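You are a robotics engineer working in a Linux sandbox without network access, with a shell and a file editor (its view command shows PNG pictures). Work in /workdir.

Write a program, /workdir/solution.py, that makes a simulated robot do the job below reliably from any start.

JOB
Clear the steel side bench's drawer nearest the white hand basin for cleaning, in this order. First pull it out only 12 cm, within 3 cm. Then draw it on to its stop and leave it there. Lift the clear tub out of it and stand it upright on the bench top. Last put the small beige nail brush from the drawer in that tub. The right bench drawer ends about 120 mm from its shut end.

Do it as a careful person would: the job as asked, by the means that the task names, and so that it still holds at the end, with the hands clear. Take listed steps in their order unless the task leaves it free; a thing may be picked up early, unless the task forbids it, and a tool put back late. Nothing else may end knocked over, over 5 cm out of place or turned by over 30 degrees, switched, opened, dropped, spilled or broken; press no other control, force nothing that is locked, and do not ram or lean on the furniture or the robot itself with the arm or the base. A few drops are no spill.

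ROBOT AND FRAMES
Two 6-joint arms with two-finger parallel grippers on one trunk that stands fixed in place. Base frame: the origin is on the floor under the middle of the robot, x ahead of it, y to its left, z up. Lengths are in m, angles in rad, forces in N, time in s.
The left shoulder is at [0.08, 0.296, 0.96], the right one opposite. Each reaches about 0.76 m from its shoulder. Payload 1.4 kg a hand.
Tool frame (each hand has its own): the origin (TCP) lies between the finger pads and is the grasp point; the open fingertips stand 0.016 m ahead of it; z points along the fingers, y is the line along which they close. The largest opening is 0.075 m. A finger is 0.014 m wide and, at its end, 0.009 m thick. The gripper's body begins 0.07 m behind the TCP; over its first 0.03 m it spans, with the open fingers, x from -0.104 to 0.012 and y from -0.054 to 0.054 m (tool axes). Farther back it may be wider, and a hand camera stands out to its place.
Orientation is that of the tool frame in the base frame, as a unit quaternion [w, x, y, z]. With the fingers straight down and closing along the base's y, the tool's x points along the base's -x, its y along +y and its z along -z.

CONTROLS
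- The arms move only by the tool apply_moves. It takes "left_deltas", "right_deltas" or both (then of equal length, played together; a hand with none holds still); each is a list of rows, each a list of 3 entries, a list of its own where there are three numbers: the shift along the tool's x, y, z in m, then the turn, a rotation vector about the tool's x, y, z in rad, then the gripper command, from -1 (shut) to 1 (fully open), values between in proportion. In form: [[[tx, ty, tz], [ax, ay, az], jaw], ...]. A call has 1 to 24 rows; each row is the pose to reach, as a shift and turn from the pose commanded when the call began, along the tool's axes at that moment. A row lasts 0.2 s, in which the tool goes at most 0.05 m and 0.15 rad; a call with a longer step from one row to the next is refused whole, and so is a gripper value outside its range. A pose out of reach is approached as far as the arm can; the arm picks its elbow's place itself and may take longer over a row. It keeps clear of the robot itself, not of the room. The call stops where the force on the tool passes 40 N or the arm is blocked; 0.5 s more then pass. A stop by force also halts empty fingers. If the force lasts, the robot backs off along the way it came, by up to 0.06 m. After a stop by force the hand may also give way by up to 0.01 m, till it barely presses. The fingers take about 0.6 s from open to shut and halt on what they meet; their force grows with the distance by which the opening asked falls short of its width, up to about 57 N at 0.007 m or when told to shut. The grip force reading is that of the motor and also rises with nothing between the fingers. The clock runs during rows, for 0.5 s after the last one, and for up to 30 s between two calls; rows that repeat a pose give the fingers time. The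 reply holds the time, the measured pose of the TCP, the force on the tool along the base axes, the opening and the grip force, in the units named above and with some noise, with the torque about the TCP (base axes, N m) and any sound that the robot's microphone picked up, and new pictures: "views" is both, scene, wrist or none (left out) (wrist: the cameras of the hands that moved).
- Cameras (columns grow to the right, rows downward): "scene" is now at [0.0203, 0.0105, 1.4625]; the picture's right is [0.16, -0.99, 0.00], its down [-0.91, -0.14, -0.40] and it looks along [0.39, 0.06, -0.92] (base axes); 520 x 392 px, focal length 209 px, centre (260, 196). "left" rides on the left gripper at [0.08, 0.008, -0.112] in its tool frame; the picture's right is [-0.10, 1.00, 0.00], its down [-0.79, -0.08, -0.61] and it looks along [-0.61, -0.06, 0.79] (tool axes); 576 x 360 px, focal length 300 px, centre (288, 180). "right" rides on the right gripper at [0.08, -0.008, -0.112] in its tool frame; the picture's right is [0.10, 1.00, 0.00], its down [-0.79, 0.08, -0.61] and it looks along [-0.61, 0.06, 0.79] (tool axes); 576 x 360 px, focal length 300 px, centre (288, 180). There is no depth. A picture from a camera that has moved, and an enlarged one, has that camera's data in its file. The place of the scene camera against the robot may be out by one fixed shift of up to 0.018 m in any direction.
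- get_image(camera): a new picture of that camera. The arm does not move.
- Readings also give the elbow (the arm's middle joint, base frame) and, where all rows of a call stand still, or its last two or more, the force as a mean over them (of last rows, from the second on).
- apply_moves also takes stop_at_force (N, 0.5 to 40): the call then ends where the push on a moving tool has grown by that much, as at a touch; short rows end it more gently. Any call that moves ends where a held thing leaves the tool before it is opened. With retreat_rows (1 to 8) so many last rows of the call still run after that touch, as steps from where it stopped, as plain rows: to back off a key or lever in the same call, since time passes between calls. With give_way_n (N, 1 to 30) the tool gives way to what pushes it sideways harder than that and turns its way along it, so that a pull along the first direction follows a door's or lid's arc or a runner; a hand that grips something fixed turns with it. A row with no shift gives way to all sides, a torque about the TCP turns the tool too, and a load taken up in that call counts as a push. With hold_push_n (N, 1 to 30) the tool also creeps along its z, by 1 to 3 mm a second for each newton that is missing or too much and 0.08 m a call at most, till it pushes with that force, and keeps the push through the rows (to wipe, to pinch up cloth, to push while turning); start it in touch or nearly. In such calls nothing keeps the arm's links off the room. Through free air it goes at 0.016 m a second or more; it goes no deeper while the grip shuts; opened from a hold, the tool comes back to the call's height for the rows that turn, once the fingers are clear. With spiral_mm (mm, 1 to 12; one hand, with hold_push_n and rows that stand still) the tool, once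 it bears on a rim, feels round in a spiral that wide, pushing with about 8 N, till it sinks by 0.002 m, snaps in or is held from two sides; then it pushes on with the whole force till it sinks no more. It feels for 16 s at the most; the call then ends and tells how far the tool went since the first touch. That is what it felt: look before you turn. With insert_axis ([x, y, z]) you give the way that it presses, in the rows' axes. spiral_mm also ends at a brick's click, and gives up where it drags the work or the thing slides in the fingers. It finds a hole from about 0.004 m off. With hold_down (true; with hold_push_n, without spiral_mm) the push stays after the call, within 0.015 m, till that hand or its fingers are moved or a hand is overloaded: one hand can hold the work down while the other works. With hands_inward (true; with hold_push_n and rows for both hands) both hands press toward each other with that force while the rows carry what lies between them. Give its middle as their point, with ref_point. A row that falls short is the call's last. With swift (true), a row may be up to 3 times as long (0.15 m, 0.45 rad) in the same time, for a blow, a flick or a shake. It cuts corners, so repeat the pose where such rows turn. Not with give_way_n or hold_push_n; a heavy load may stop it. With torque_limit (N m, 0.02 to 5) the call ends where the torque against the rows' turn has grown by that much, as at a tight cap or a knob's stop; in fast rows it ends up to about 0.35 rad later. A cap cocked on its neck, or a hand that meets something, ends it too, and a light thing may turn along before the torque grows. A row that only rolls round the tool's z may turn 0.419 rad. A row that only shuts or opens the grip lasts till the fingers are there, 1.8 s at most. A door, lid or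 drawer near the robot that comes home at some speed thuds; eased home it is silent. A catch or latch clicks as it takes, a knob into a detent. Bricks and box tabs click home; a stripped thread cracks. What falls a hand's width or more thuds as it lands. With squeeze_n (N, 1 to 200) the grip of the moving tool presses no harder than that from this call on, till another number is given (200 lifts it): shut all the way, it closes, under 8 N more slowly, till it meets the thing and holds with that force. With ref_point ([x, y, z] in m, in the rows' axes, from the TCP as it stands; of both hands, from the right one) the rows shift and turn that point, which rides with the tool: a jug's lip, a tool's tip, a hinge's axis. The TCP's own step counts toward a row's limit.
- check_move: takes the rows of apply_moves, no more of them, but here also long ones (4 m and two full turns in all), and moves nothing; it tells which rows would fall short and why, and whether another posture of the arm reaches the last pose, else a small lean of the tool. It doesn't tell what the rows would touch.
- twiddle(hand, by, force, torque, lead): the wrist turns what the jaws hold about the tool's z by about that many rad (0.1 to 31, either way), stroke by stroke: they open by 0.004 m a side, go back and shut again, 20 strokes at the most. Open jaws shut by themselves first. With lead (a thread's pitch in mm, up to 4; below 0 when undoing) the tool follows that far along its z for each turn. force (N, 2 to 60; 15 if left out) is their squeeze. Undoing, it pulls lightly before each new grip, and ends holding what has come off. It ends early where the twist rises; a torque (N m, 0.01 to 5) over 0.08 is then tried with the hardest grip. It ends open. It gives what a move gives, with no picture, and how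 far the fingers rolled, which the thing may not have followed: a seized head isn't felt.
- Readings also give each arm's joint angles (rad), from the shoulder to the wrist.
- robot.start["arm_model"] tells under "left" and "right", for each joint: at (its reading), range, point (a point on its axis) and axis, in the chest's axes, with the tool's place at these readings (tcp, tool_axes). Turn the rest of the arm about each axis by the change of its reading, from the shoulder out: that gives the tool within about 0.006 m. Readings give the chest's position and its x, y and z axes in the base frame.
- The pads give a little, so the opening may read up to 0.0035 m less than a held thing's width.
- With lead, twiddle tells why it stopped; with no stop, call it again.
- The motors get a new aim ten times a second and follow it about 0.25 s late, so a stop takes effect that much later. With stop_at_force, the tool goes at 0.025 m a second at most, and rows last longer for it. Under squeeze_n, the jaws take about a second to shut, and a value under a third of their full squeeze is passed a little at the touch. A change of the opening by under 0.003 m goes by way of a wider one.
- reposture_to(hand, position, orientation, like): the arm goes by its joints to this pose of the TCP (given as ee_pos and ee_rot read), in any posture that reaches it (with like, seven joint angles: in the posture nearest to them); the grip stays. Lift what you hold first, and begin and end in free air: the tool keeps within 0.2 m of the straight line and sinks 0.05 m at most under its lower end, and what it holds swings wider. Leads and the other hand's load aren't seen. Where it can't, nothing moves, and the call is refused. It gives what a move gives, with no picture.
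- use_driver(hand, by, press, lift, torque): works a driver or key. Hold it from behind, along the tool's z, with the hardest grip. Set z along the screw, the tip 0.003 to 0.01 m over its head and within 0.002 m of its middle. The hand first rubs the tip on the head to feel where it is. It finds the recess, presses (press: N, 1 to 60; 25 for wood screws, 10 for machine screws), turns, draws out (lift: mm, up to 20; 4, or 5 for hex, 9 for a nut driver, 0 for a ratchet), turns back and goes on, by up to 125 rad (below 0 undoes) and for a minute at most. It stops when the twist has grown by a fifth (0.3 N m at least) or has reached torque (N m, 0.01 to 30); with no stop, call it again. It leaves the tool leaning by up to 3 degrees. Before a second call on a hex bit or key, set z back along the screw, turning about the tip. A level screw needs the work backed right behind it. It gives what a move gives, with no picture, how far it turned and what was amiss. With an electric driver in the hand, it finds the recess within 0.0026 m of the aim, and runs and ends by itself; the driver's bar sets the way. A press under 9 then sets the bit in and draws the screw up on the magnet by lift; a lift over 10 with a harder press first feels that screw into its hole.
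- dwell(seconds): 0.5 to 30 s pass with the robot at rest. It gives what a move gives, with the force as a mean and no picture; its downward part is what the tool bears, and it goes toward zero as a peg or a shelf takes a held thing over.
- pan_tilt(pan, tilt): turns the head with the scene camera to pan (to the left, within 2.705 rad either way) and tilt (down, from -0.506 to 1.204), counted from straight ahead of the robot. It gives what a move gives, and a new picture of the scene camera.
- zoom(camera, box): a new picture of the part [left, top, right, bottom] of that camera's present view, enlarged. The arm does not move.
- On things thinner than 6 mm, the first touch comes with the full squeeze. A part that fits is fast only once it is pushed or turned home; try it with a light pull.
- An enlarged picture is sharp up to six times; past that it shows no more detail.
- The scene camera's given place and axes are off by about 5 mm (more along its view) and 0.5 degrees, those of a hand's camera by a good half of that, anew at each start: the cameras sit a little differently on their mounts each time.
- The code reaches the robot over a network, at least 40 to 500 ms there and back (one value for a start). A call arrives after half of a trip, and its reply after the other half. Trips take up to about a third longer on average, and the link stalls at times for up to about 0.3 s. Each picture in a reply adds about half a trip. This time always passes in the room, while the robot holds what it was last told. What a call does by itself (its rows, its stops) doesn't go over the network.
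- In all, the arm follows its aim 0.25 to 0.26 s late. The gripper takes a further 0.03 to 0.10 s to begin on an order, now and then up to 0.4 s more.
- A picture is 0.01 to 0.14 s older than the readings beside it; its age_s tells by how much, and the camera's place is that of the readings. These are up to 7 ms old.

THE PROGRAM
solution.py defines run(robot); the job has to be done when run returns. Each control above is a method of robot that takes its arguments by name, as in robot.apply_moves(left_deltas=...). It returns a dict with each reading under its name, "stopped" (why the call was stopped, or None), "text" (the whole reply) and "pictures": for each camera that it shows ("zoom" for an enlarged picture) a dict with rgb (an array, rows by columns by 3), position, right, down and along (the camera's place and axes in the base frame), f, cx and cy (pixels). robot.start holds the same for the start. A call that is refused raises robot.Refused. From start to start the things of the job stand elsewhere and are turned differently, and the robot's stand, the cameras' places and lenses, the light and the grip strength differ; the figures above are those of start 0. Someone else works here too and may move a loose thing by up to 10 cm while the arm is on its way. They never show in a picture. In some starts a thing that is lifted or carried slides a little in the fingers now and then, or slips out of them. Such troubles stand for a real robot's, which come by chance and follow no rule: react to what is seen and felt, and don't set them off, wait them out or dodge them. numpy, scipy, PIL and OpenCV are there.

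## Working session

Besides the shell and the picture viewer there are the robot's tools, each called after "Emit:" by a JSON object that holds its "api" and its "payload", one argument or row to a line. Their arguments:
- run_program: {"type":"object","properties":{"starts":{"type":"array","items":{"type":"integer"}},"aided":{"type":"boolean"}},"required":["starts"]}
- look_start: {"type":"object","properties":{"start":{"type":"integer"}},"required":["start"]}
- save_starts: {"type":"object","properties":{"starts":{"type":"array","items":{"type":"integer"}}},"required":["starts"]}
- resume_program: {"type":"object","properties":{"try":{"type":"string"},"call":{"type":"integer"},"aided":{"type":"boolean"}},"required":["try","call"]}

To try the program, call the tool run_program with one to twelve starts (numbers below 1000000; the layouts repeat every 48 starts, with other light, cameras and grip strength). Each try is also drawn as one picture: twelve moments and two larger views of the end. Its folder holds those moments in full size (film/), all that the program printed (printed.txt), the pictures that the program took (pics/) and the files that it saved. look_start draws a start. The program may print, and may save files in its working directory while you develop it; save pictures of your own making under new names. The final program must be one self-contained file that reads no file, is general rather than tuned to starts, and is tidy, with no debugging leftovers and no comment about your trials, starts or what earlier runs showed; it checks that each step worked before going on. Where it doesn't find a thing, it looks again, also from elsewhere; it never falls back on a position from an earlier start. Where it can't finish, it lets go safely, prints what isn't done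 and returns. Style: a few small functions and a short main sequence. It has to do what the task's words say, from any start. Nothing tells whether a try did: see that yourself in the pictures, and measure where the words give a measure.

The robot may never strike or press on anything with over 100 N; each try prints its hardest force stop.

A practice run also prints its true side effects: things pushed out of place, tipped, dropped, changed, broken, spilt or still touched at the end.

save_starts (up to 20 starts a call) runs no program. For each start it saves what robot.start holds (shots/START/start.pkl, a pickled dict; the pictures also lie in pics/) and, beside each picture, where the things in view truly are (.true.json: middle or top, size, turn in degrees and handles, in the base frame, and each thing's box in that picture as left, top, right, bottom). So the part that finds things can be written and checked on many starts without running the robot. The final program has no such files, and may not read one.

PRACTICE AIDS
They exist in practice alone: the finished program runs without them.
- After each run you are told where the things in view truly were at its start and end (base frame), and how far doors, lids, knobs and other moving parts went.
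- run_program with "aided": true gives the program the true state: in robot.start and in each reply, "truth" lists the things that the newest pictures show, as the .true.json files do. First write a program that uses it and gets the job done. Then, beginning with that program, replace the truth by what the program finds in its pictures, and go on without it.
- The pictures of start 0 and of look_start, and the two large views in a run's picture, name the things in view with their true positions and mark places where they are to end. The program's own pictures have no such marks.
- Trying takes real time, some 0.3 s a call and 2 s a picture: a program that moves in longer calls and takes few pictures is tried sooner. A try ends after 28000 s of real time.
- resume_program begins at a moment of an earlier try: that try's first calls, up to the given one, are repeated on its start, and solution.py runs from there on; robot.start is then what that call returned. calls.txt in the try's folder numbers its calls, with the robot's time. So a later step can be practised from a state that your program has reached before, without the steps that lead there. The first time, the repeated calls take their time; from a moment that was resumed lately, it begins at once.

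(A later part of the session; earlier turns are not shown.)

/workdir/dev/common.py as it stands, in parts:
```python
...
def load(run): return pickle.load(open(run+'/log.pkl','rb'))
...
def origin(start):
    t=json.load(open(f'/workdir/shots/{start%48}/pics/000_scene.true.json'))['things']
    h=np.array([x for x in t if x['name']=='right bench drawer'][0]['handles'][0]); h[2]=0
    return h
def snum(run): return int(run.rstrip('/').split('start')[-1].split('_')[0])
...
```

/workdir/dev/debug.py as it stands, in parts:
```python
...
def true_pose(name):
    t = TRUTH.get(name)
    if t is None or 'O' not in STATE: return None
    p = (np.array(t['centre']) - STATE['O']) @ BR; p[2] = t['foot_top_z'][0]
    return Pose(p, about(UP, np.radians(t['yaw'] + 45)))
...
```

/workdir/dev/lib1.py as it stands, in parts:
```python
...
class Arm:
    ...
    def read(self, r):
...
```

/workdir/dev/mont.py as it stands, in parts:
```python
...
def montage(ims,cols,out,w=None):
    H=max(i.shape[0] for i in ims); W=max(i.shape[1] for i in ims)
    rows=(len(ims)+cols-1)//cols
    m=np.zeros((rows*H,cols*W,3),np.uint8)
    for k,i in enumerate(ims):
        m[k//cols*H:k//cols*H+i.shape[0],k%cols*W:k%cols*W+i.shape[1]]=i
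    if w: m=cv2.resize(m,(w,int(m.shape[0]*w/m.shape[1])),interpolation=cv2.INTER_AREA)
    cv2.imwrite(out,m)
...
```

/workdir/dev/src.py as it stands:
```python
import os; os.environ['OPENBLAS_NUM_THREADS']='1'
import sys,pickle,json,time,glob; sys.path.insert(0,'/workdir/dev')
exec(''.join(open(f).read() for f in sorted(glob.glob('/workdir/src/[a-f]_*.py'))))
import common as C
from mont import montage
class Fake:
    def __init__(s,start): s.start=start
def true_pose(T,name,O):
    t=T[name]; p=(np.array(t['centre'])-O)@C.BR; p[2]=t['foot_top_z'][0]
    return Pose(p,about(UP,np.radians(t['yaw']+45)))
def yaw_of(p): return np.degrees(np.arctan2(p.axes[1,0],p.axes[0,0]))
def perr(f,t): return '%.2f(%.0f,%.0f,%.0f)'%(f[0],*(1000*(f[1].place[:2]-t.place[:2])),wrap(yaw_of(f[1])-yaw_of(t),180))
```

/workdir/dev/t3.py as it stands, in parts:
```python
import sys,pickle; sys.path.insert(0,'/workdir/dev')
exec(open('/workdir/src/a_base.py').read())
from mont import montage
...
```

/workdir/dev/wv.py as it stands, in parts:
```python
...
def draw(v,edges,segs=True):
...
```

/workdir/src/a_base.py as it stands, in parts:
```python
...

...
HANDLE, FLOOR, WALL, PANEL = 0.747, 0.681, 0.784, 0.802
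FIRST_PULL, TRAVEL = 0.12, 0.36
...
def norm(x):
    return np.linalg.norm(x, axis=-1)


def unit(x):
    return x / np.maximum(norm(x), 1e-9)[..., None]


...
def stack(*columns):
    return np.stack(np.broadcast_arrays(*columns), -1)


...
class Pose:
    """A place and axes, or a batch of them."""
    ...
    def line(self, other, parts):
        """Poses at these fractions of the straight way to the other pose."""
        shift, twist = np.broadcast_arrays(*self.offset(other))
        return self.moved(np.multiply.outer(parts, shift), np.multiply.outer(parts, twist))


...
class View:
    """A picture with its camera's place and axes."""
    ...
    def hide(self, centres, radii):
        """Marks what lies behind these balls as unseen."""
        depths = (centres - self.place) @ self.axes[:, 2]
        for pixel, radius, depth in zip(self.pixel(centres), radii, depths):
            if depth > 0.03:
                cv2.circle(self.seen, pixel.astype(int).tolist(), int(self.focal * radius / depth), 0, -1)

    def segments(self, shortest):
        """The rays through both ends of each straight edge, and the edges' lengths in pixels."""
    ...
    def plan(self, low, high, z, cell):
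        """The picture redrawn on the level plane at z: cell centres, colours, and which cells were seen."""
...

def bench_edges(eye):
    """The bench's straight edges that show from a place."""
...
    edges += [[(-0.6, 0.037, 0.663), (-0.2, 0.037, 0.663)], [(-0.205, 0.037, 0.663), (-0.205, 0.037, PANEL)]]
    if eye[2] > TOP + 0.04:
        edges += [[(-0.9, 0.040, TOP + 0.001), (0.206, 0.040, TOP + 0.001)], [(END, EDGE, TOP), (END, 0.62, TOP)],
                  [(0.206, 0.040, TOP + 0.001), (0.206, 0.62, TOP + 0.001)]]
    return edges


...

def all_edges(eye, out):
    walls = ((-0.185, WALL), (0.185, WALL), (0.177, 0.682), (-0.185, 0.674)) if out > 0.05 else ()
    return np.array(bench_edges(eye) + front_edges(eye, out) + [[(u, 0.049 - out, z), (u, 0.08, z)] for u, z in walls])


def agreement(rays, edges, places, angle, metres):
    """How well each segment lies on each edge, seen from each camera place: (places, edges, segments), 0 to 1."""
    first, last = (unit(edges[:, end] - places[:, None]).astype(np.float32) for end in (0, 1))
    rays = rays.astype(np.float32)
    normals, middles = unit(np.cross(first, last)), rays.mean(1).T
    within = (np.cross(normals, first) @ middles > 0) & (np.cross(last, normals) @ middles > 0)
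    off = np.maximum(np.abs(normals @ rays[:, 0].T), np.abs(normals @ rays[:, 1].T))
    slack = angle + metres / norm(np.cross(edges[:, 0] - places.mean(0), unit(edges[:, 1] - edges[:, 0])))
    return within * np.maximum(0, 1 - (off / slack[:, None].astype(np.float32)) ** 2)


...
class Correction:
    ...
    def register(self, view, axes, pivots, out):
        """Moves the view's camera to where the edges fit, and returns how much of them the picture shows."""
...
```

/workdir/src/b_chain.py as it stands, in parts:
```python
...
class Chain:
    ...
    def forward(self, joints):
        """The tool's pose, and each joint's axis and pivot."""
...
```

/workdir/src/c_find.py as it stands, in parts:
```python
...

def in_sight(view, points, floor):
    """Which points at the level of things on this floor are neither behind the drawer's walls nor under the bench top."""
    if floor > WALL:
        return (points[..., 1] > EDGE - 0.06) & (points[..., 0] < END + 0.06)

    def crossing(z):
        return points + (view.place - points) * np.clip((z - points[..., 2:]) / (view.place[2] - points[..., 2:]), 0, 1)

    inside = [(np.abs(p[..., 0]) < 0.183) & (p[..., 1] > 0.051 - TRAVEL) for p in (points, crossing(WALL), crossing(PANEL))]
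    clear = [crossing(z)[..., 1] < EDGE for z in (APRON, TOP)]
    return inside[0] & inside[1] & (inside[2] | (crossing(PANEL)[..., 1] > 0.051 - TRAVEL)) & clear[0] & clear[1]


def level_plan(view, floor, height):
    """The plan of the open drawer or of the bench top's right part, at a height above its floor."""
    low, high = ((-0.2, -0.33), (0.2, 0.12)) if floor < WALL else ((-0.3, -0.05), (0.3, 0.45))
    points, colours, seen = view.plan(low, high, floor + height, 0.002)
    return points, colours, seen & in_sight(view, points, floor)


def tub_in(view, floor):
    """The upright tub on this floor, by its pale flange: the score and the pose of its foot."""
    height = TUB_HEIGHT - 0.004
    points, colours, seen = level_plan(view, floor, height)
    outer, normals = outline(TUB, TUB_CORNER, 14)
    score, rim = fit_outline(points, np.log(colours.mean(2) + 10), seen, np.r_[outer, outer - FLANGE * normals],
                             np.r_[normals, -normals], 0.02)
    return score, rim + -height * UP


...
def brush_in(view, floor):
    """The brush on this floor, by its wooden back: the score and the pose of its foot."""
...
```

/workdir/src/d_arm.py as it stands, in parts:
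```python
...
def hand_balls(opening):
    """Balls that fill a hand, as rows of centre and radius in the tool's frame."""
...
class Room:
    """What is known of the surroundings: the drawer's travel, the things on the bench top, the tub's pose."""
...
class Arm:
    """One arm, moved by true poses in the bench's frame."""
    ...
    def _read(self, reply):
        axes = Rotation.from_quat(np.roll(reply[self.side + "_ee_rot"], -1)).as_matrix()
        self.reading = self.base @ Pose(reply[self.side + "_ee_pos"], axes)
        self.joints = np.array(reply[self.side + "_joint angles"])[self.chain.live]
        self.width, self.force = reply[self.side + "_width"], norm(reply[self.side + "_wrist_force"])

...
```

View /workdir/view/a.png

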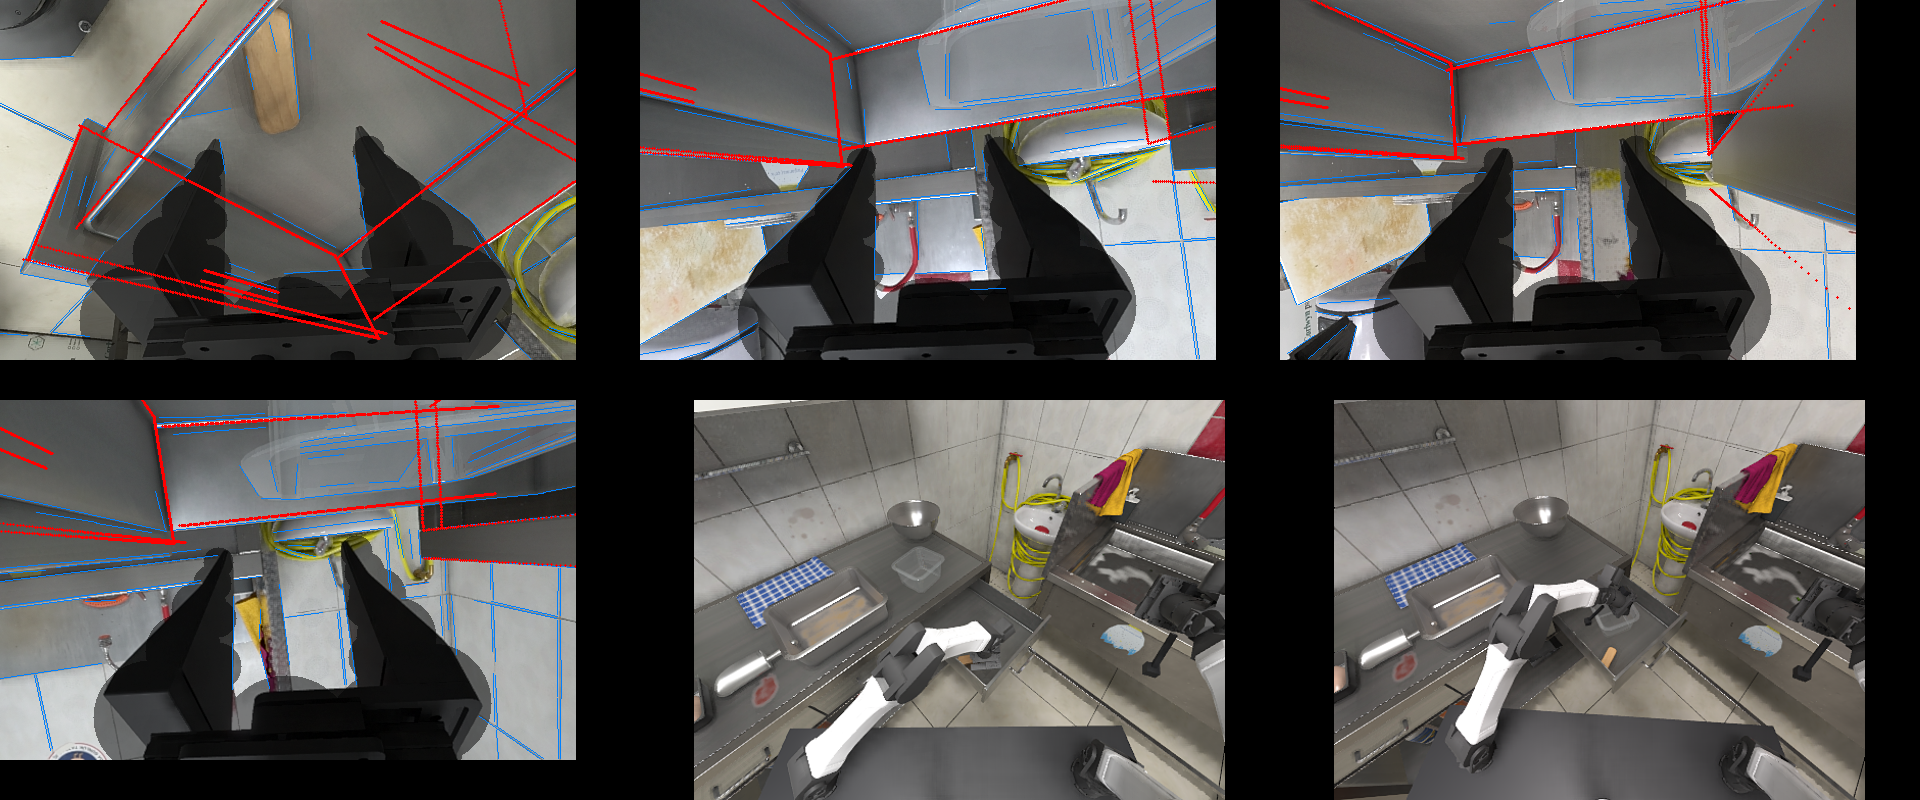

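```bash
cd /workdir; python3 - <<'E'
a=open('src/a_base.py').read()
i=a.index('def bench_edges(eye):'); j=a.index('def agreement')
a=a[:i]+'''def solids(out):
    """The bench and its drawer as boxes: the top, the case, then the drawer's front, floor and two sides."""
    face = FACE - out
    return np.array([[(-2, EDGE, APRON), (END, 0.63, TOP)], [(-2, FACE, 0.653), (-0.2, 0.63, TOP)],
                     [(-0.2, face, 0.663), (0.2, face + 0.012, PANEL)], [(-0.186, face, 0.674), (0.186, 0.63, FLOOR)],
                     [(-0.186, face, 0.674), (-0.178, 0.63, WALL)], [(0.178, face, 0.674), (0.186, 0.63, WALL)]])


def in_sight(eye, points, out):
    """Which points the bench and its drawer do not hide from a place."""
    sight, clear = points - eye + 1e-9, np.ones(points.shape[:-1], bool)
    for low, high in solids(out):
        first, second = (low + 0.002 - eye) / sight, (high - 0.002 - eye) / sight
        enters, leaves = np.minimum(first, second).max(-1), np.maximum(first, second).min(-1)
        clear &= (enters > leaves) | (enters > 1 - 0.004 / norm(sight)) | (leaves < 0)
    return clear


def front_edges(eye, out):
    """The edges of the drawer's front and handle."""
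    face, bar = FACE - out, np.array([0, -out, HANDLE])
    edges = [[(-0.2, face, 0.663), (0.2, face, 0.663)]] + [[(u, face, 0.663), (u, face, PANEL)] for u in (-0.199, 0.199)]
    edges += [[(-0.2, v, PANEL), (0.2, v, PANEL)] for v in (face, face + 0.012) if out > 0.05]
    return edges + [[bar + side - 0.055 * U, bar + side + 0.055 * U]
                    for side in np.outer([-0.005, 0.005], unit(np.cross(U, bar - eye)))]


def visible_edges(eye, out):
    """The parts of the bench's and the drawer's straight edges that show from a place."""
    edges = [[(-0.9, v, z), (END, v, z)] for v, z in ((EDGE, TOP), (EDGE, APRON), (0.033, 0.653))]
    edges += [[(u, v, 0.25), (u, v, z)] for u, v, z in ((END, EDGE, APRON), (0.2, 0.014, APRON), (0.2, 0.054, 0.64))]
    edges += [[(-0.6, FACE, 0.663), (-0.2, FACE, 0.663)], [(-0.205, FACE, 0.663), (-0.205, FACE, PANEL)],
              [(-0.9, 0.04, TOP), (0.206, 0.04, TOP)], [(0.206, 0.04, TOP), (0.206, 0.62, TOP)], [(END, EDGE, TOP), (END, 0.62, TOP)]]
    if out > 0.05:
        back = FACE + 0.016 - out
        edges += [[(side * u, back, z), (side * u, 0.1, z)] for u, z in ((0.183, WALL), (0.178, FLOOR), (0.184, 0.674)) for side in (-1, 1)]
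        edges += [[(-0.178, back, FLOOR), (0.178, back, FLOOR)]] + [[(u, back, FLOOR), (u, back, WALL)] for u in (-0.178, 0.178)]
    lines = np.linspace(*np.array(edges + front_edges(eye, out)).swapaxes(0, 1), 40, axis=1)
    return np.array([line[shows][[0, -1]] for line, shows in zip(lines, in_sight(eye, lines, out)) if shows.sum() > 5])


'''+a[j:]
a=a.replace("all_edges(","visible_edges(")
a=a.replace("TOP, APRON, EDGE, END = 0.860, 0.820, 0.012, 0.239","TOP, APRON, EDGE, FACE, END = 0.860, 0.820, 0.012, 0.037, 0.239")
open('src/a_base.py','w').write(a)
c=open('src/c_find.py').read()
i=c.index('def in_sight'); j=c.index('def tub_in')
c=c[:i]+'''def level_plan(view, floor, height):
    """The plan of the open drawer or of the bench top's right part, at a height above its floor."""
    low, high = ((-0.185, -0.315), (0.185, 0.12)) if floor < WALL else ((-0.3, -0.05), (0.3, 0.45))
    points, colours, seen = view.plan(low, high, floor + height, 0.002)
    return points, colours, seen & in_sight(view.place, points, TRAVEL)


'''+c[j:]
open('src/c_find.py','w').write(c)
E
sed -i 's/all_edges/visible_edges/g' dev/wv.py dev/t7.py
cat > dev/t10.py <<'E'
exec(open('/workdir/dev/wv.py').read().split("if __name__")[0])
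ims=[];VS=[]
for run in sorted(glob.glob('runs/009*')):
    L=C.load(run); O=C.origin(C.snum(run)); bench=Pose(O,C.BR); T=C.tr(C.get(L,'head2')); out=T['right bench drawer']['now']
    br=true_pose(T,'nail brush',O); tb=true_pose(T,'clear tub',O)
    arms={s:Arm(Fake(L[0][1]),s,Room(bench)) for s in ('left','right')}; E={'left':[],'right':[]}
    for k,r in enumerate([r for n,r in L if n=='v']):
        s=list(r['pictures'])[0]; arm=arms[s]; arm._read(r); v=View(r['pictures'][s],bench); b=hand_balls(arm.width)[:-2]; v.hide(arm.reading.points(b[:,:3]),1.3*b[:,3])
        m=arm.correction.register(v,*arm.chain.forward(arm.joints)[1:],out); VS.append((v,out,m))
        f=brush_in(v,FLOOR); g=tub_in(v,FLOOR)
        E[s].append(np.r_[m,np.degrees(arm.correction.error[:6]),1000*arm.correction.error[6:],(1000*(f[1].place-br.place)[:2] if f[0]>0.45 else [np.nan]*2),(1000*(g[1].place-tb.place)[:2] if g[0]>0.4 else [np.nan]*2)])
        if run.endswith('14') and k%3==0: ims.append(cv2.resize(draw(v,visible_edges(v.place,out)),None,fx=0.9,fy=0.9,interpolation=cv2.INTER_AREA))
    for s in E:
        e=np.array(E[s]); print(run[9:],s[0],'mean',np.round(np.nanmean(e,0),1).tolist()); print('       sd  ',np.round(np.nanstd(e,0),1).tolist(),np.isfinite(e[:,[10,12]]).sum(0))
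montage(ims[:9],3,'view/a.png')
R={}
for v,out,m in VS:
    if m<70: continue
    E=visible_edges(v.place,out); rays,ln=v.segments(25); fit=agreement(rays,E,v.place[None],3/v.focal,0.005)[0]
    for e,s in zip(*np.nonzero((fit>0)&(fit==fit.max(0)))):
        d=unit(E[e,1]-E[e,0]); n=np.cross(E[e,0]-v.place,d); m=unit(rays[s].mean(0)); sight=m*norm(n)/norm(np.cross(m,d))
        p=E[e,0]+[0,out*(E[e,0,1]<0),0]; p[abs(d).argmax()]=9
        R.setdefault(tuple(np.round(p,3 if abs(p[2]-0.747)>0.01 else 1)),[]).append((*unit(n),1000*unit(n)@sight,ln[s]))
for k,x in sorted(R.items()):
    x=np.array(x); w=np.sqrt(x[:,4:]); mu=np.linalg.lstsq(np.r_[x[:,:3]*w,8*np.eye(3)],np.r_[x[:,3]*w[:,0],0,0,0],rcond=None)[0]
    if x[:,4].sum()>500: print('  ',np.array(k),np.round(mu,1),'sd %.1f'%np.sqrt(np.average((x[:,:3]@mu-x[:,3])**2,weights=x[:,4])),int(x[:,4].sum()/100))
E
python3 dev/t10.py 2>&1 | grep -v -i "warn\|nanvar\|np.array"
```

```text
start14 l mean [111.9, 0.5, -0.2, 0.3, 0.8, 1.1, -1.9, 3.0, 1.6, -4.5, -0.4, 0.0, -3.0, 1.1]
       sd   [22.4, 0.2, 0.3, 0.1, 0.3, 0.2, 0.2, 1.3, 2.3, 1.2, 0.9, 0.9, 0.9, 1.4] [3 9]
start14 r mean [129.8, 0.5, 0.1, 0.9, 3.7, 2.6, -4.3, 5.6, 15.5, -5.2, 1.3, 0.9, -1.3, 2.2]
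       sd   [22.8, 0.1, 0.2, 0.3, 0.3, 0.2, 0.2, 2.2, 2.8, 1.9, 2.2, 0.9, 0.7, 1.5] [4 7]
start21 l mean [117.0, -0.0, 0.6, 0.4, 1.8, -0.5, 1.2, 2.8, 8.5, 0.5, -1.7, 1.4, -3.1, -1.1]
       sd   [30.4, 0.2, 0.2, 0.1, 0.2, 0.2, 0.2, 1.0, 1.8, 0.6, 0.9, 4.7, 0.7, 1.0] [3 8]
start21 r mean [131.1, -0.5, 0.0, 1.3, 4.3, 0.4, 2.0, 10.4, 13.4, 1.0, -0.1, -1.9, -1.2, 1.3]
       sd   [25.8, 0.3, 0.4, 0.7, 0.4, 0.3, 0.3, 2.2, 3.6, 1.1, 1.3, 2.6, 1.7, 2.2] [ 7 10]
start26 l mean [108.3, 0.7, -0.5, 0.1, -0.3, 2.0, -2.5, -1.1, -3.4, -2.7, -11.4, -9.6, -1.8, -0.3]
       sd   [18.9, 0.3, 0.4, 0.1, 0.5, 0.2, 0.4, 1.8, 2.0, 2.2, 2.5, 1.9, 1.1, 2.0] [3 9]
start26 r mean [132.8, -0.0, 1.1, 0.5, 4.3, 1.2, 4.6, 11.7, 12.5, -1.6, -0.1, -7.0, -2.0, 1.4]
       sd   [16.8, 0.3, 0.3, 0.2, 0.6, 0.4, 0.3, 2.4, 3.1, 1.8, 5.5, 6.8, 0.0, 2.2] [6 8]
start7 l mean [114.9, 0.5, 0.3, 0.1, 0.6, 1.4, -0.9, 2.1, -0.7, -3.2, -0.0, 2.6, -2.5, 1.0]
       sd   [29.6, 0.4, 0.2, 0.2, 0.5, 0.2, 0.4, 1.2, 3.1, 1.8, 0.9, 2.5, 1.3, 4.4] [ 3 11]
start7 r mean [116.0, -0.4, -0.0, 0.1, -1.0, -1.4, -0.4, -3.7, -0.9, -1.0, 1.3, -4.0, -2.2, -0.8]
       sd   [19.6, 0.3, 0.4, 0.2, 0.5, 0.3, 0.4, 2.6, 2.6, 3.1, 0.0, 0.0, 1.0, 2.2] [2 4]
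   [-0.205  0.037  9.   ] [-0.5 -0.3  0. ] sd 1.0 21
   [-0.199  0.037  9.   ] [ 1.8 -1.6  0. ] sd 3.8 17
   [-0.184  9.     0.674] [0.5 0.  0.8] sd 2.5 38
   [-0.183  9.     0.784] [0.1 0.  0.7] sd 2.4 190
   [-0.178  9.     0.681] [ 0.7 -0.   3.9] sd 4.2 55
   [0.178 0.053 9.   ] [-4.6  0.2  0. ] sd 5.2 19
   [0.178 9.    0.681] [ 0.7  0.  -1.2] sd 5.3 375
   [0.183 9.    0.784] [-0.6  0.   1.2] sd 2.9 176
   [0.199 0.037 9.   ] [ 1.5 -1.8  0. ] sd 1.7 6
   [0.206 9.    0.86 ] [ 4.6  0.  -1.6] sd 1.9 95
   [0.239 0.012 9.   ] [0.7 0.7 0. ] sd 2.2 18
   [0.239 9.    0.86 ] [ 0.1  0.  -1.5] sd 1.3 64
   [9.  0.  0.7] [0.  0.1 1.7] sd 3.1 34
   [9.    0.012 0.82 ] [ 0.  -0.5 -0.8] sd 2.5 222
   [9.    0.012 0.86 ] [ 0.   1.8 -2. ] sd 1.5 327
   [9.    0.033 0.653] [ 0.  -1.   3.7] sd 4.0 52
   [9.    0.037 0.663] [ 0.  -1.3  3. ] sd 3.7 94
   [9.    0.037 0.802] [ 0.  -0.5  4.1] sd 3.1 143
   [9.   0.04 0.86] [ 0.  -0.1  0.7] sd 1.6 187
   [9.    0.049 0.802] [ 0.   0.5 -4.3] sd 3.0 254
   [9.    0.053 0.681] [ 0.  -0.3  3.8] sd 5.2 107
```

View /workdir/view/a.png

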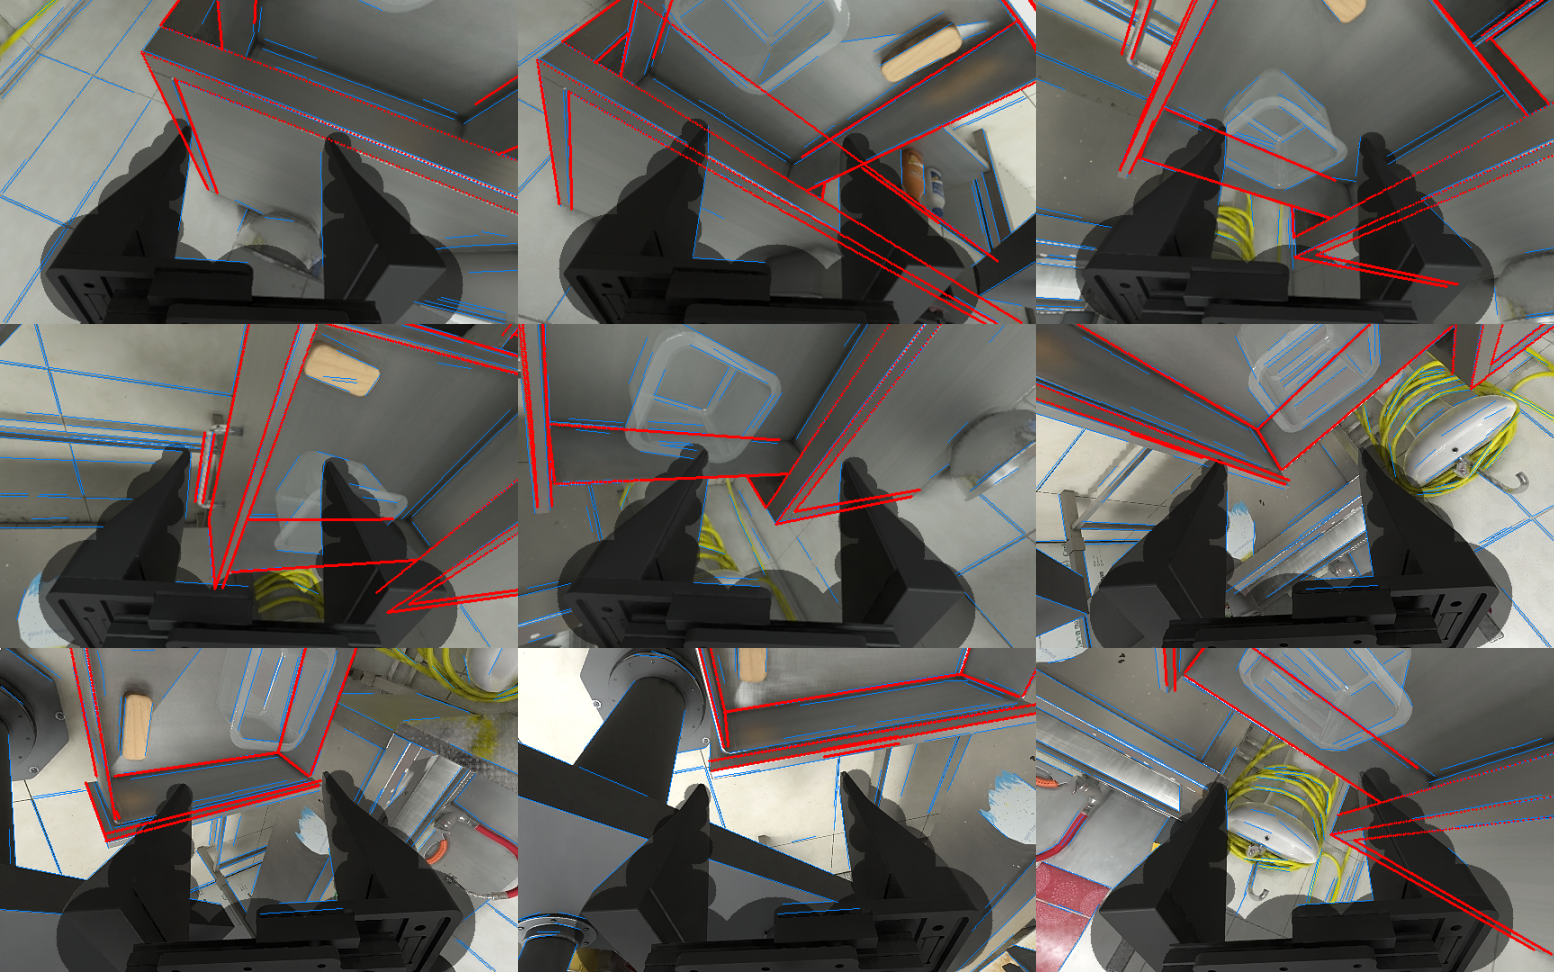

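```bash
cd /workdir; cat > dev/t11.py <<'E'
exec(open('/workdir/dev/t10.py').read().split("montage(ims[:9]")[0].replace("f=brush_in(v,FLOOR); g=tub_in(v,FLOOR)","f=g=(0,)").replace("    for s in E:","    for s in []:"))
from scipy.ndimage import maximum_filter
def heat(axis,ar,zr,span,shift):
    A,Z=np.meshgrid(np.arange(*ar,0.001),np.arange(zr[1],zr[0],-0.001)); H=np.zeros(A.shape); d=np.eye(3)[axis]
    for v,out,m in VS:
        if m<80: continue
        rays,ln=v.segments(25); n=unit(np.cross(rays[:,0],rays[:,1])); h=np.zeros(A.shape)
        P=stack(0,A-out*shift,Z) if axis==0 else stack(A,0,Z)
        for r,k,l in zip(rays,n,ln):
            if abs(k@d)>0.02: continue
            rel=(P-v.place)*(1-d); mid=unit(r.mean(0)); flat=mid*(1-d); t=rel@flat/(flat@flat); along=(v.place@d)+t*(mid@d)
            nn=unit(np.cross(flat,d))
            h+=l*np.exp(-0.5*((rel@nn)/0.0012)**2)*(t>0)*(along>span[0])*(along<span[1])
        H+=np.sqrt(h)
    pk=(H==maximum_filter(H,5))&(H>0.35*H.max())
    print([(round(a,3),round(z,3),int(x)) for x,a,z in sorted(zip(H[pk].tolist(),A[pk].tolist(),Z[pk].tolist()))[::-1][:8]])
    im=cv2.applyColorMap((255*H/H.max()).astype(np.uint8),cv2.COLORMAP_JET); im=cv2.resize(im,None,fx=3,fy=3)
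    for a in np.arange(ar[0],ar[1],0.02): cv2.putText(im,'%d'%round(100*a),(int((a-ar[0])*3000)-5,12),0,0.4,(255,255,255))
    for z in np.arange(zr[0],zr[1],0.02): cv2.putText(im,'%d'%round(100*z),(0,int((zr[1]-z)*3000)+4),0,0.4,(255,255,255))
    return im
montage([heat(0,(-0.02,0.1),(0.64,0.88),(-0.19,0.19),1),heat(1,(-0.24,-0.12),(0.64,0.88),(-0.3,0),0),heat(1,(0.14,0.26),(0.64,0.88),(-0.3,0.5),0),heat(0,(-0.02,0.1),(0.64,0.88),(-0.6,0.2),0)],4,'view/a.png')
E
python3 dev/t11.py
```

```text
[(0.049, 0.802, 773), (0.037, 0.805, 701), (0.046, 0.816, 687), (0.051, 0.785, 635), (0.035, 0.817, 608), (0.043, 0.791, 573), (0.035, 0.773, 439), (0.047, 0.834, 409)]
[(-0.182, 0.786, 701), (-0.183, 0.668, 285), (-0.185, 0.677, 282), (-0.179, 0.656, 258)]
[(0.177, 0.683, 969), (0.178, 0.677, 896), (0.183, 0.787, 777), (0.146, 0.708, 667), (0.209, 0.858, 623), (0.238, 0.859, 600), (0.181, 0.689, 548), (0.169, 0.677, 490)]
[(0.014, 0.857, 1272), (0.011, 0.821, 996), (0.043, 0.859, 957), (0.058, 0.841, 462)]
```

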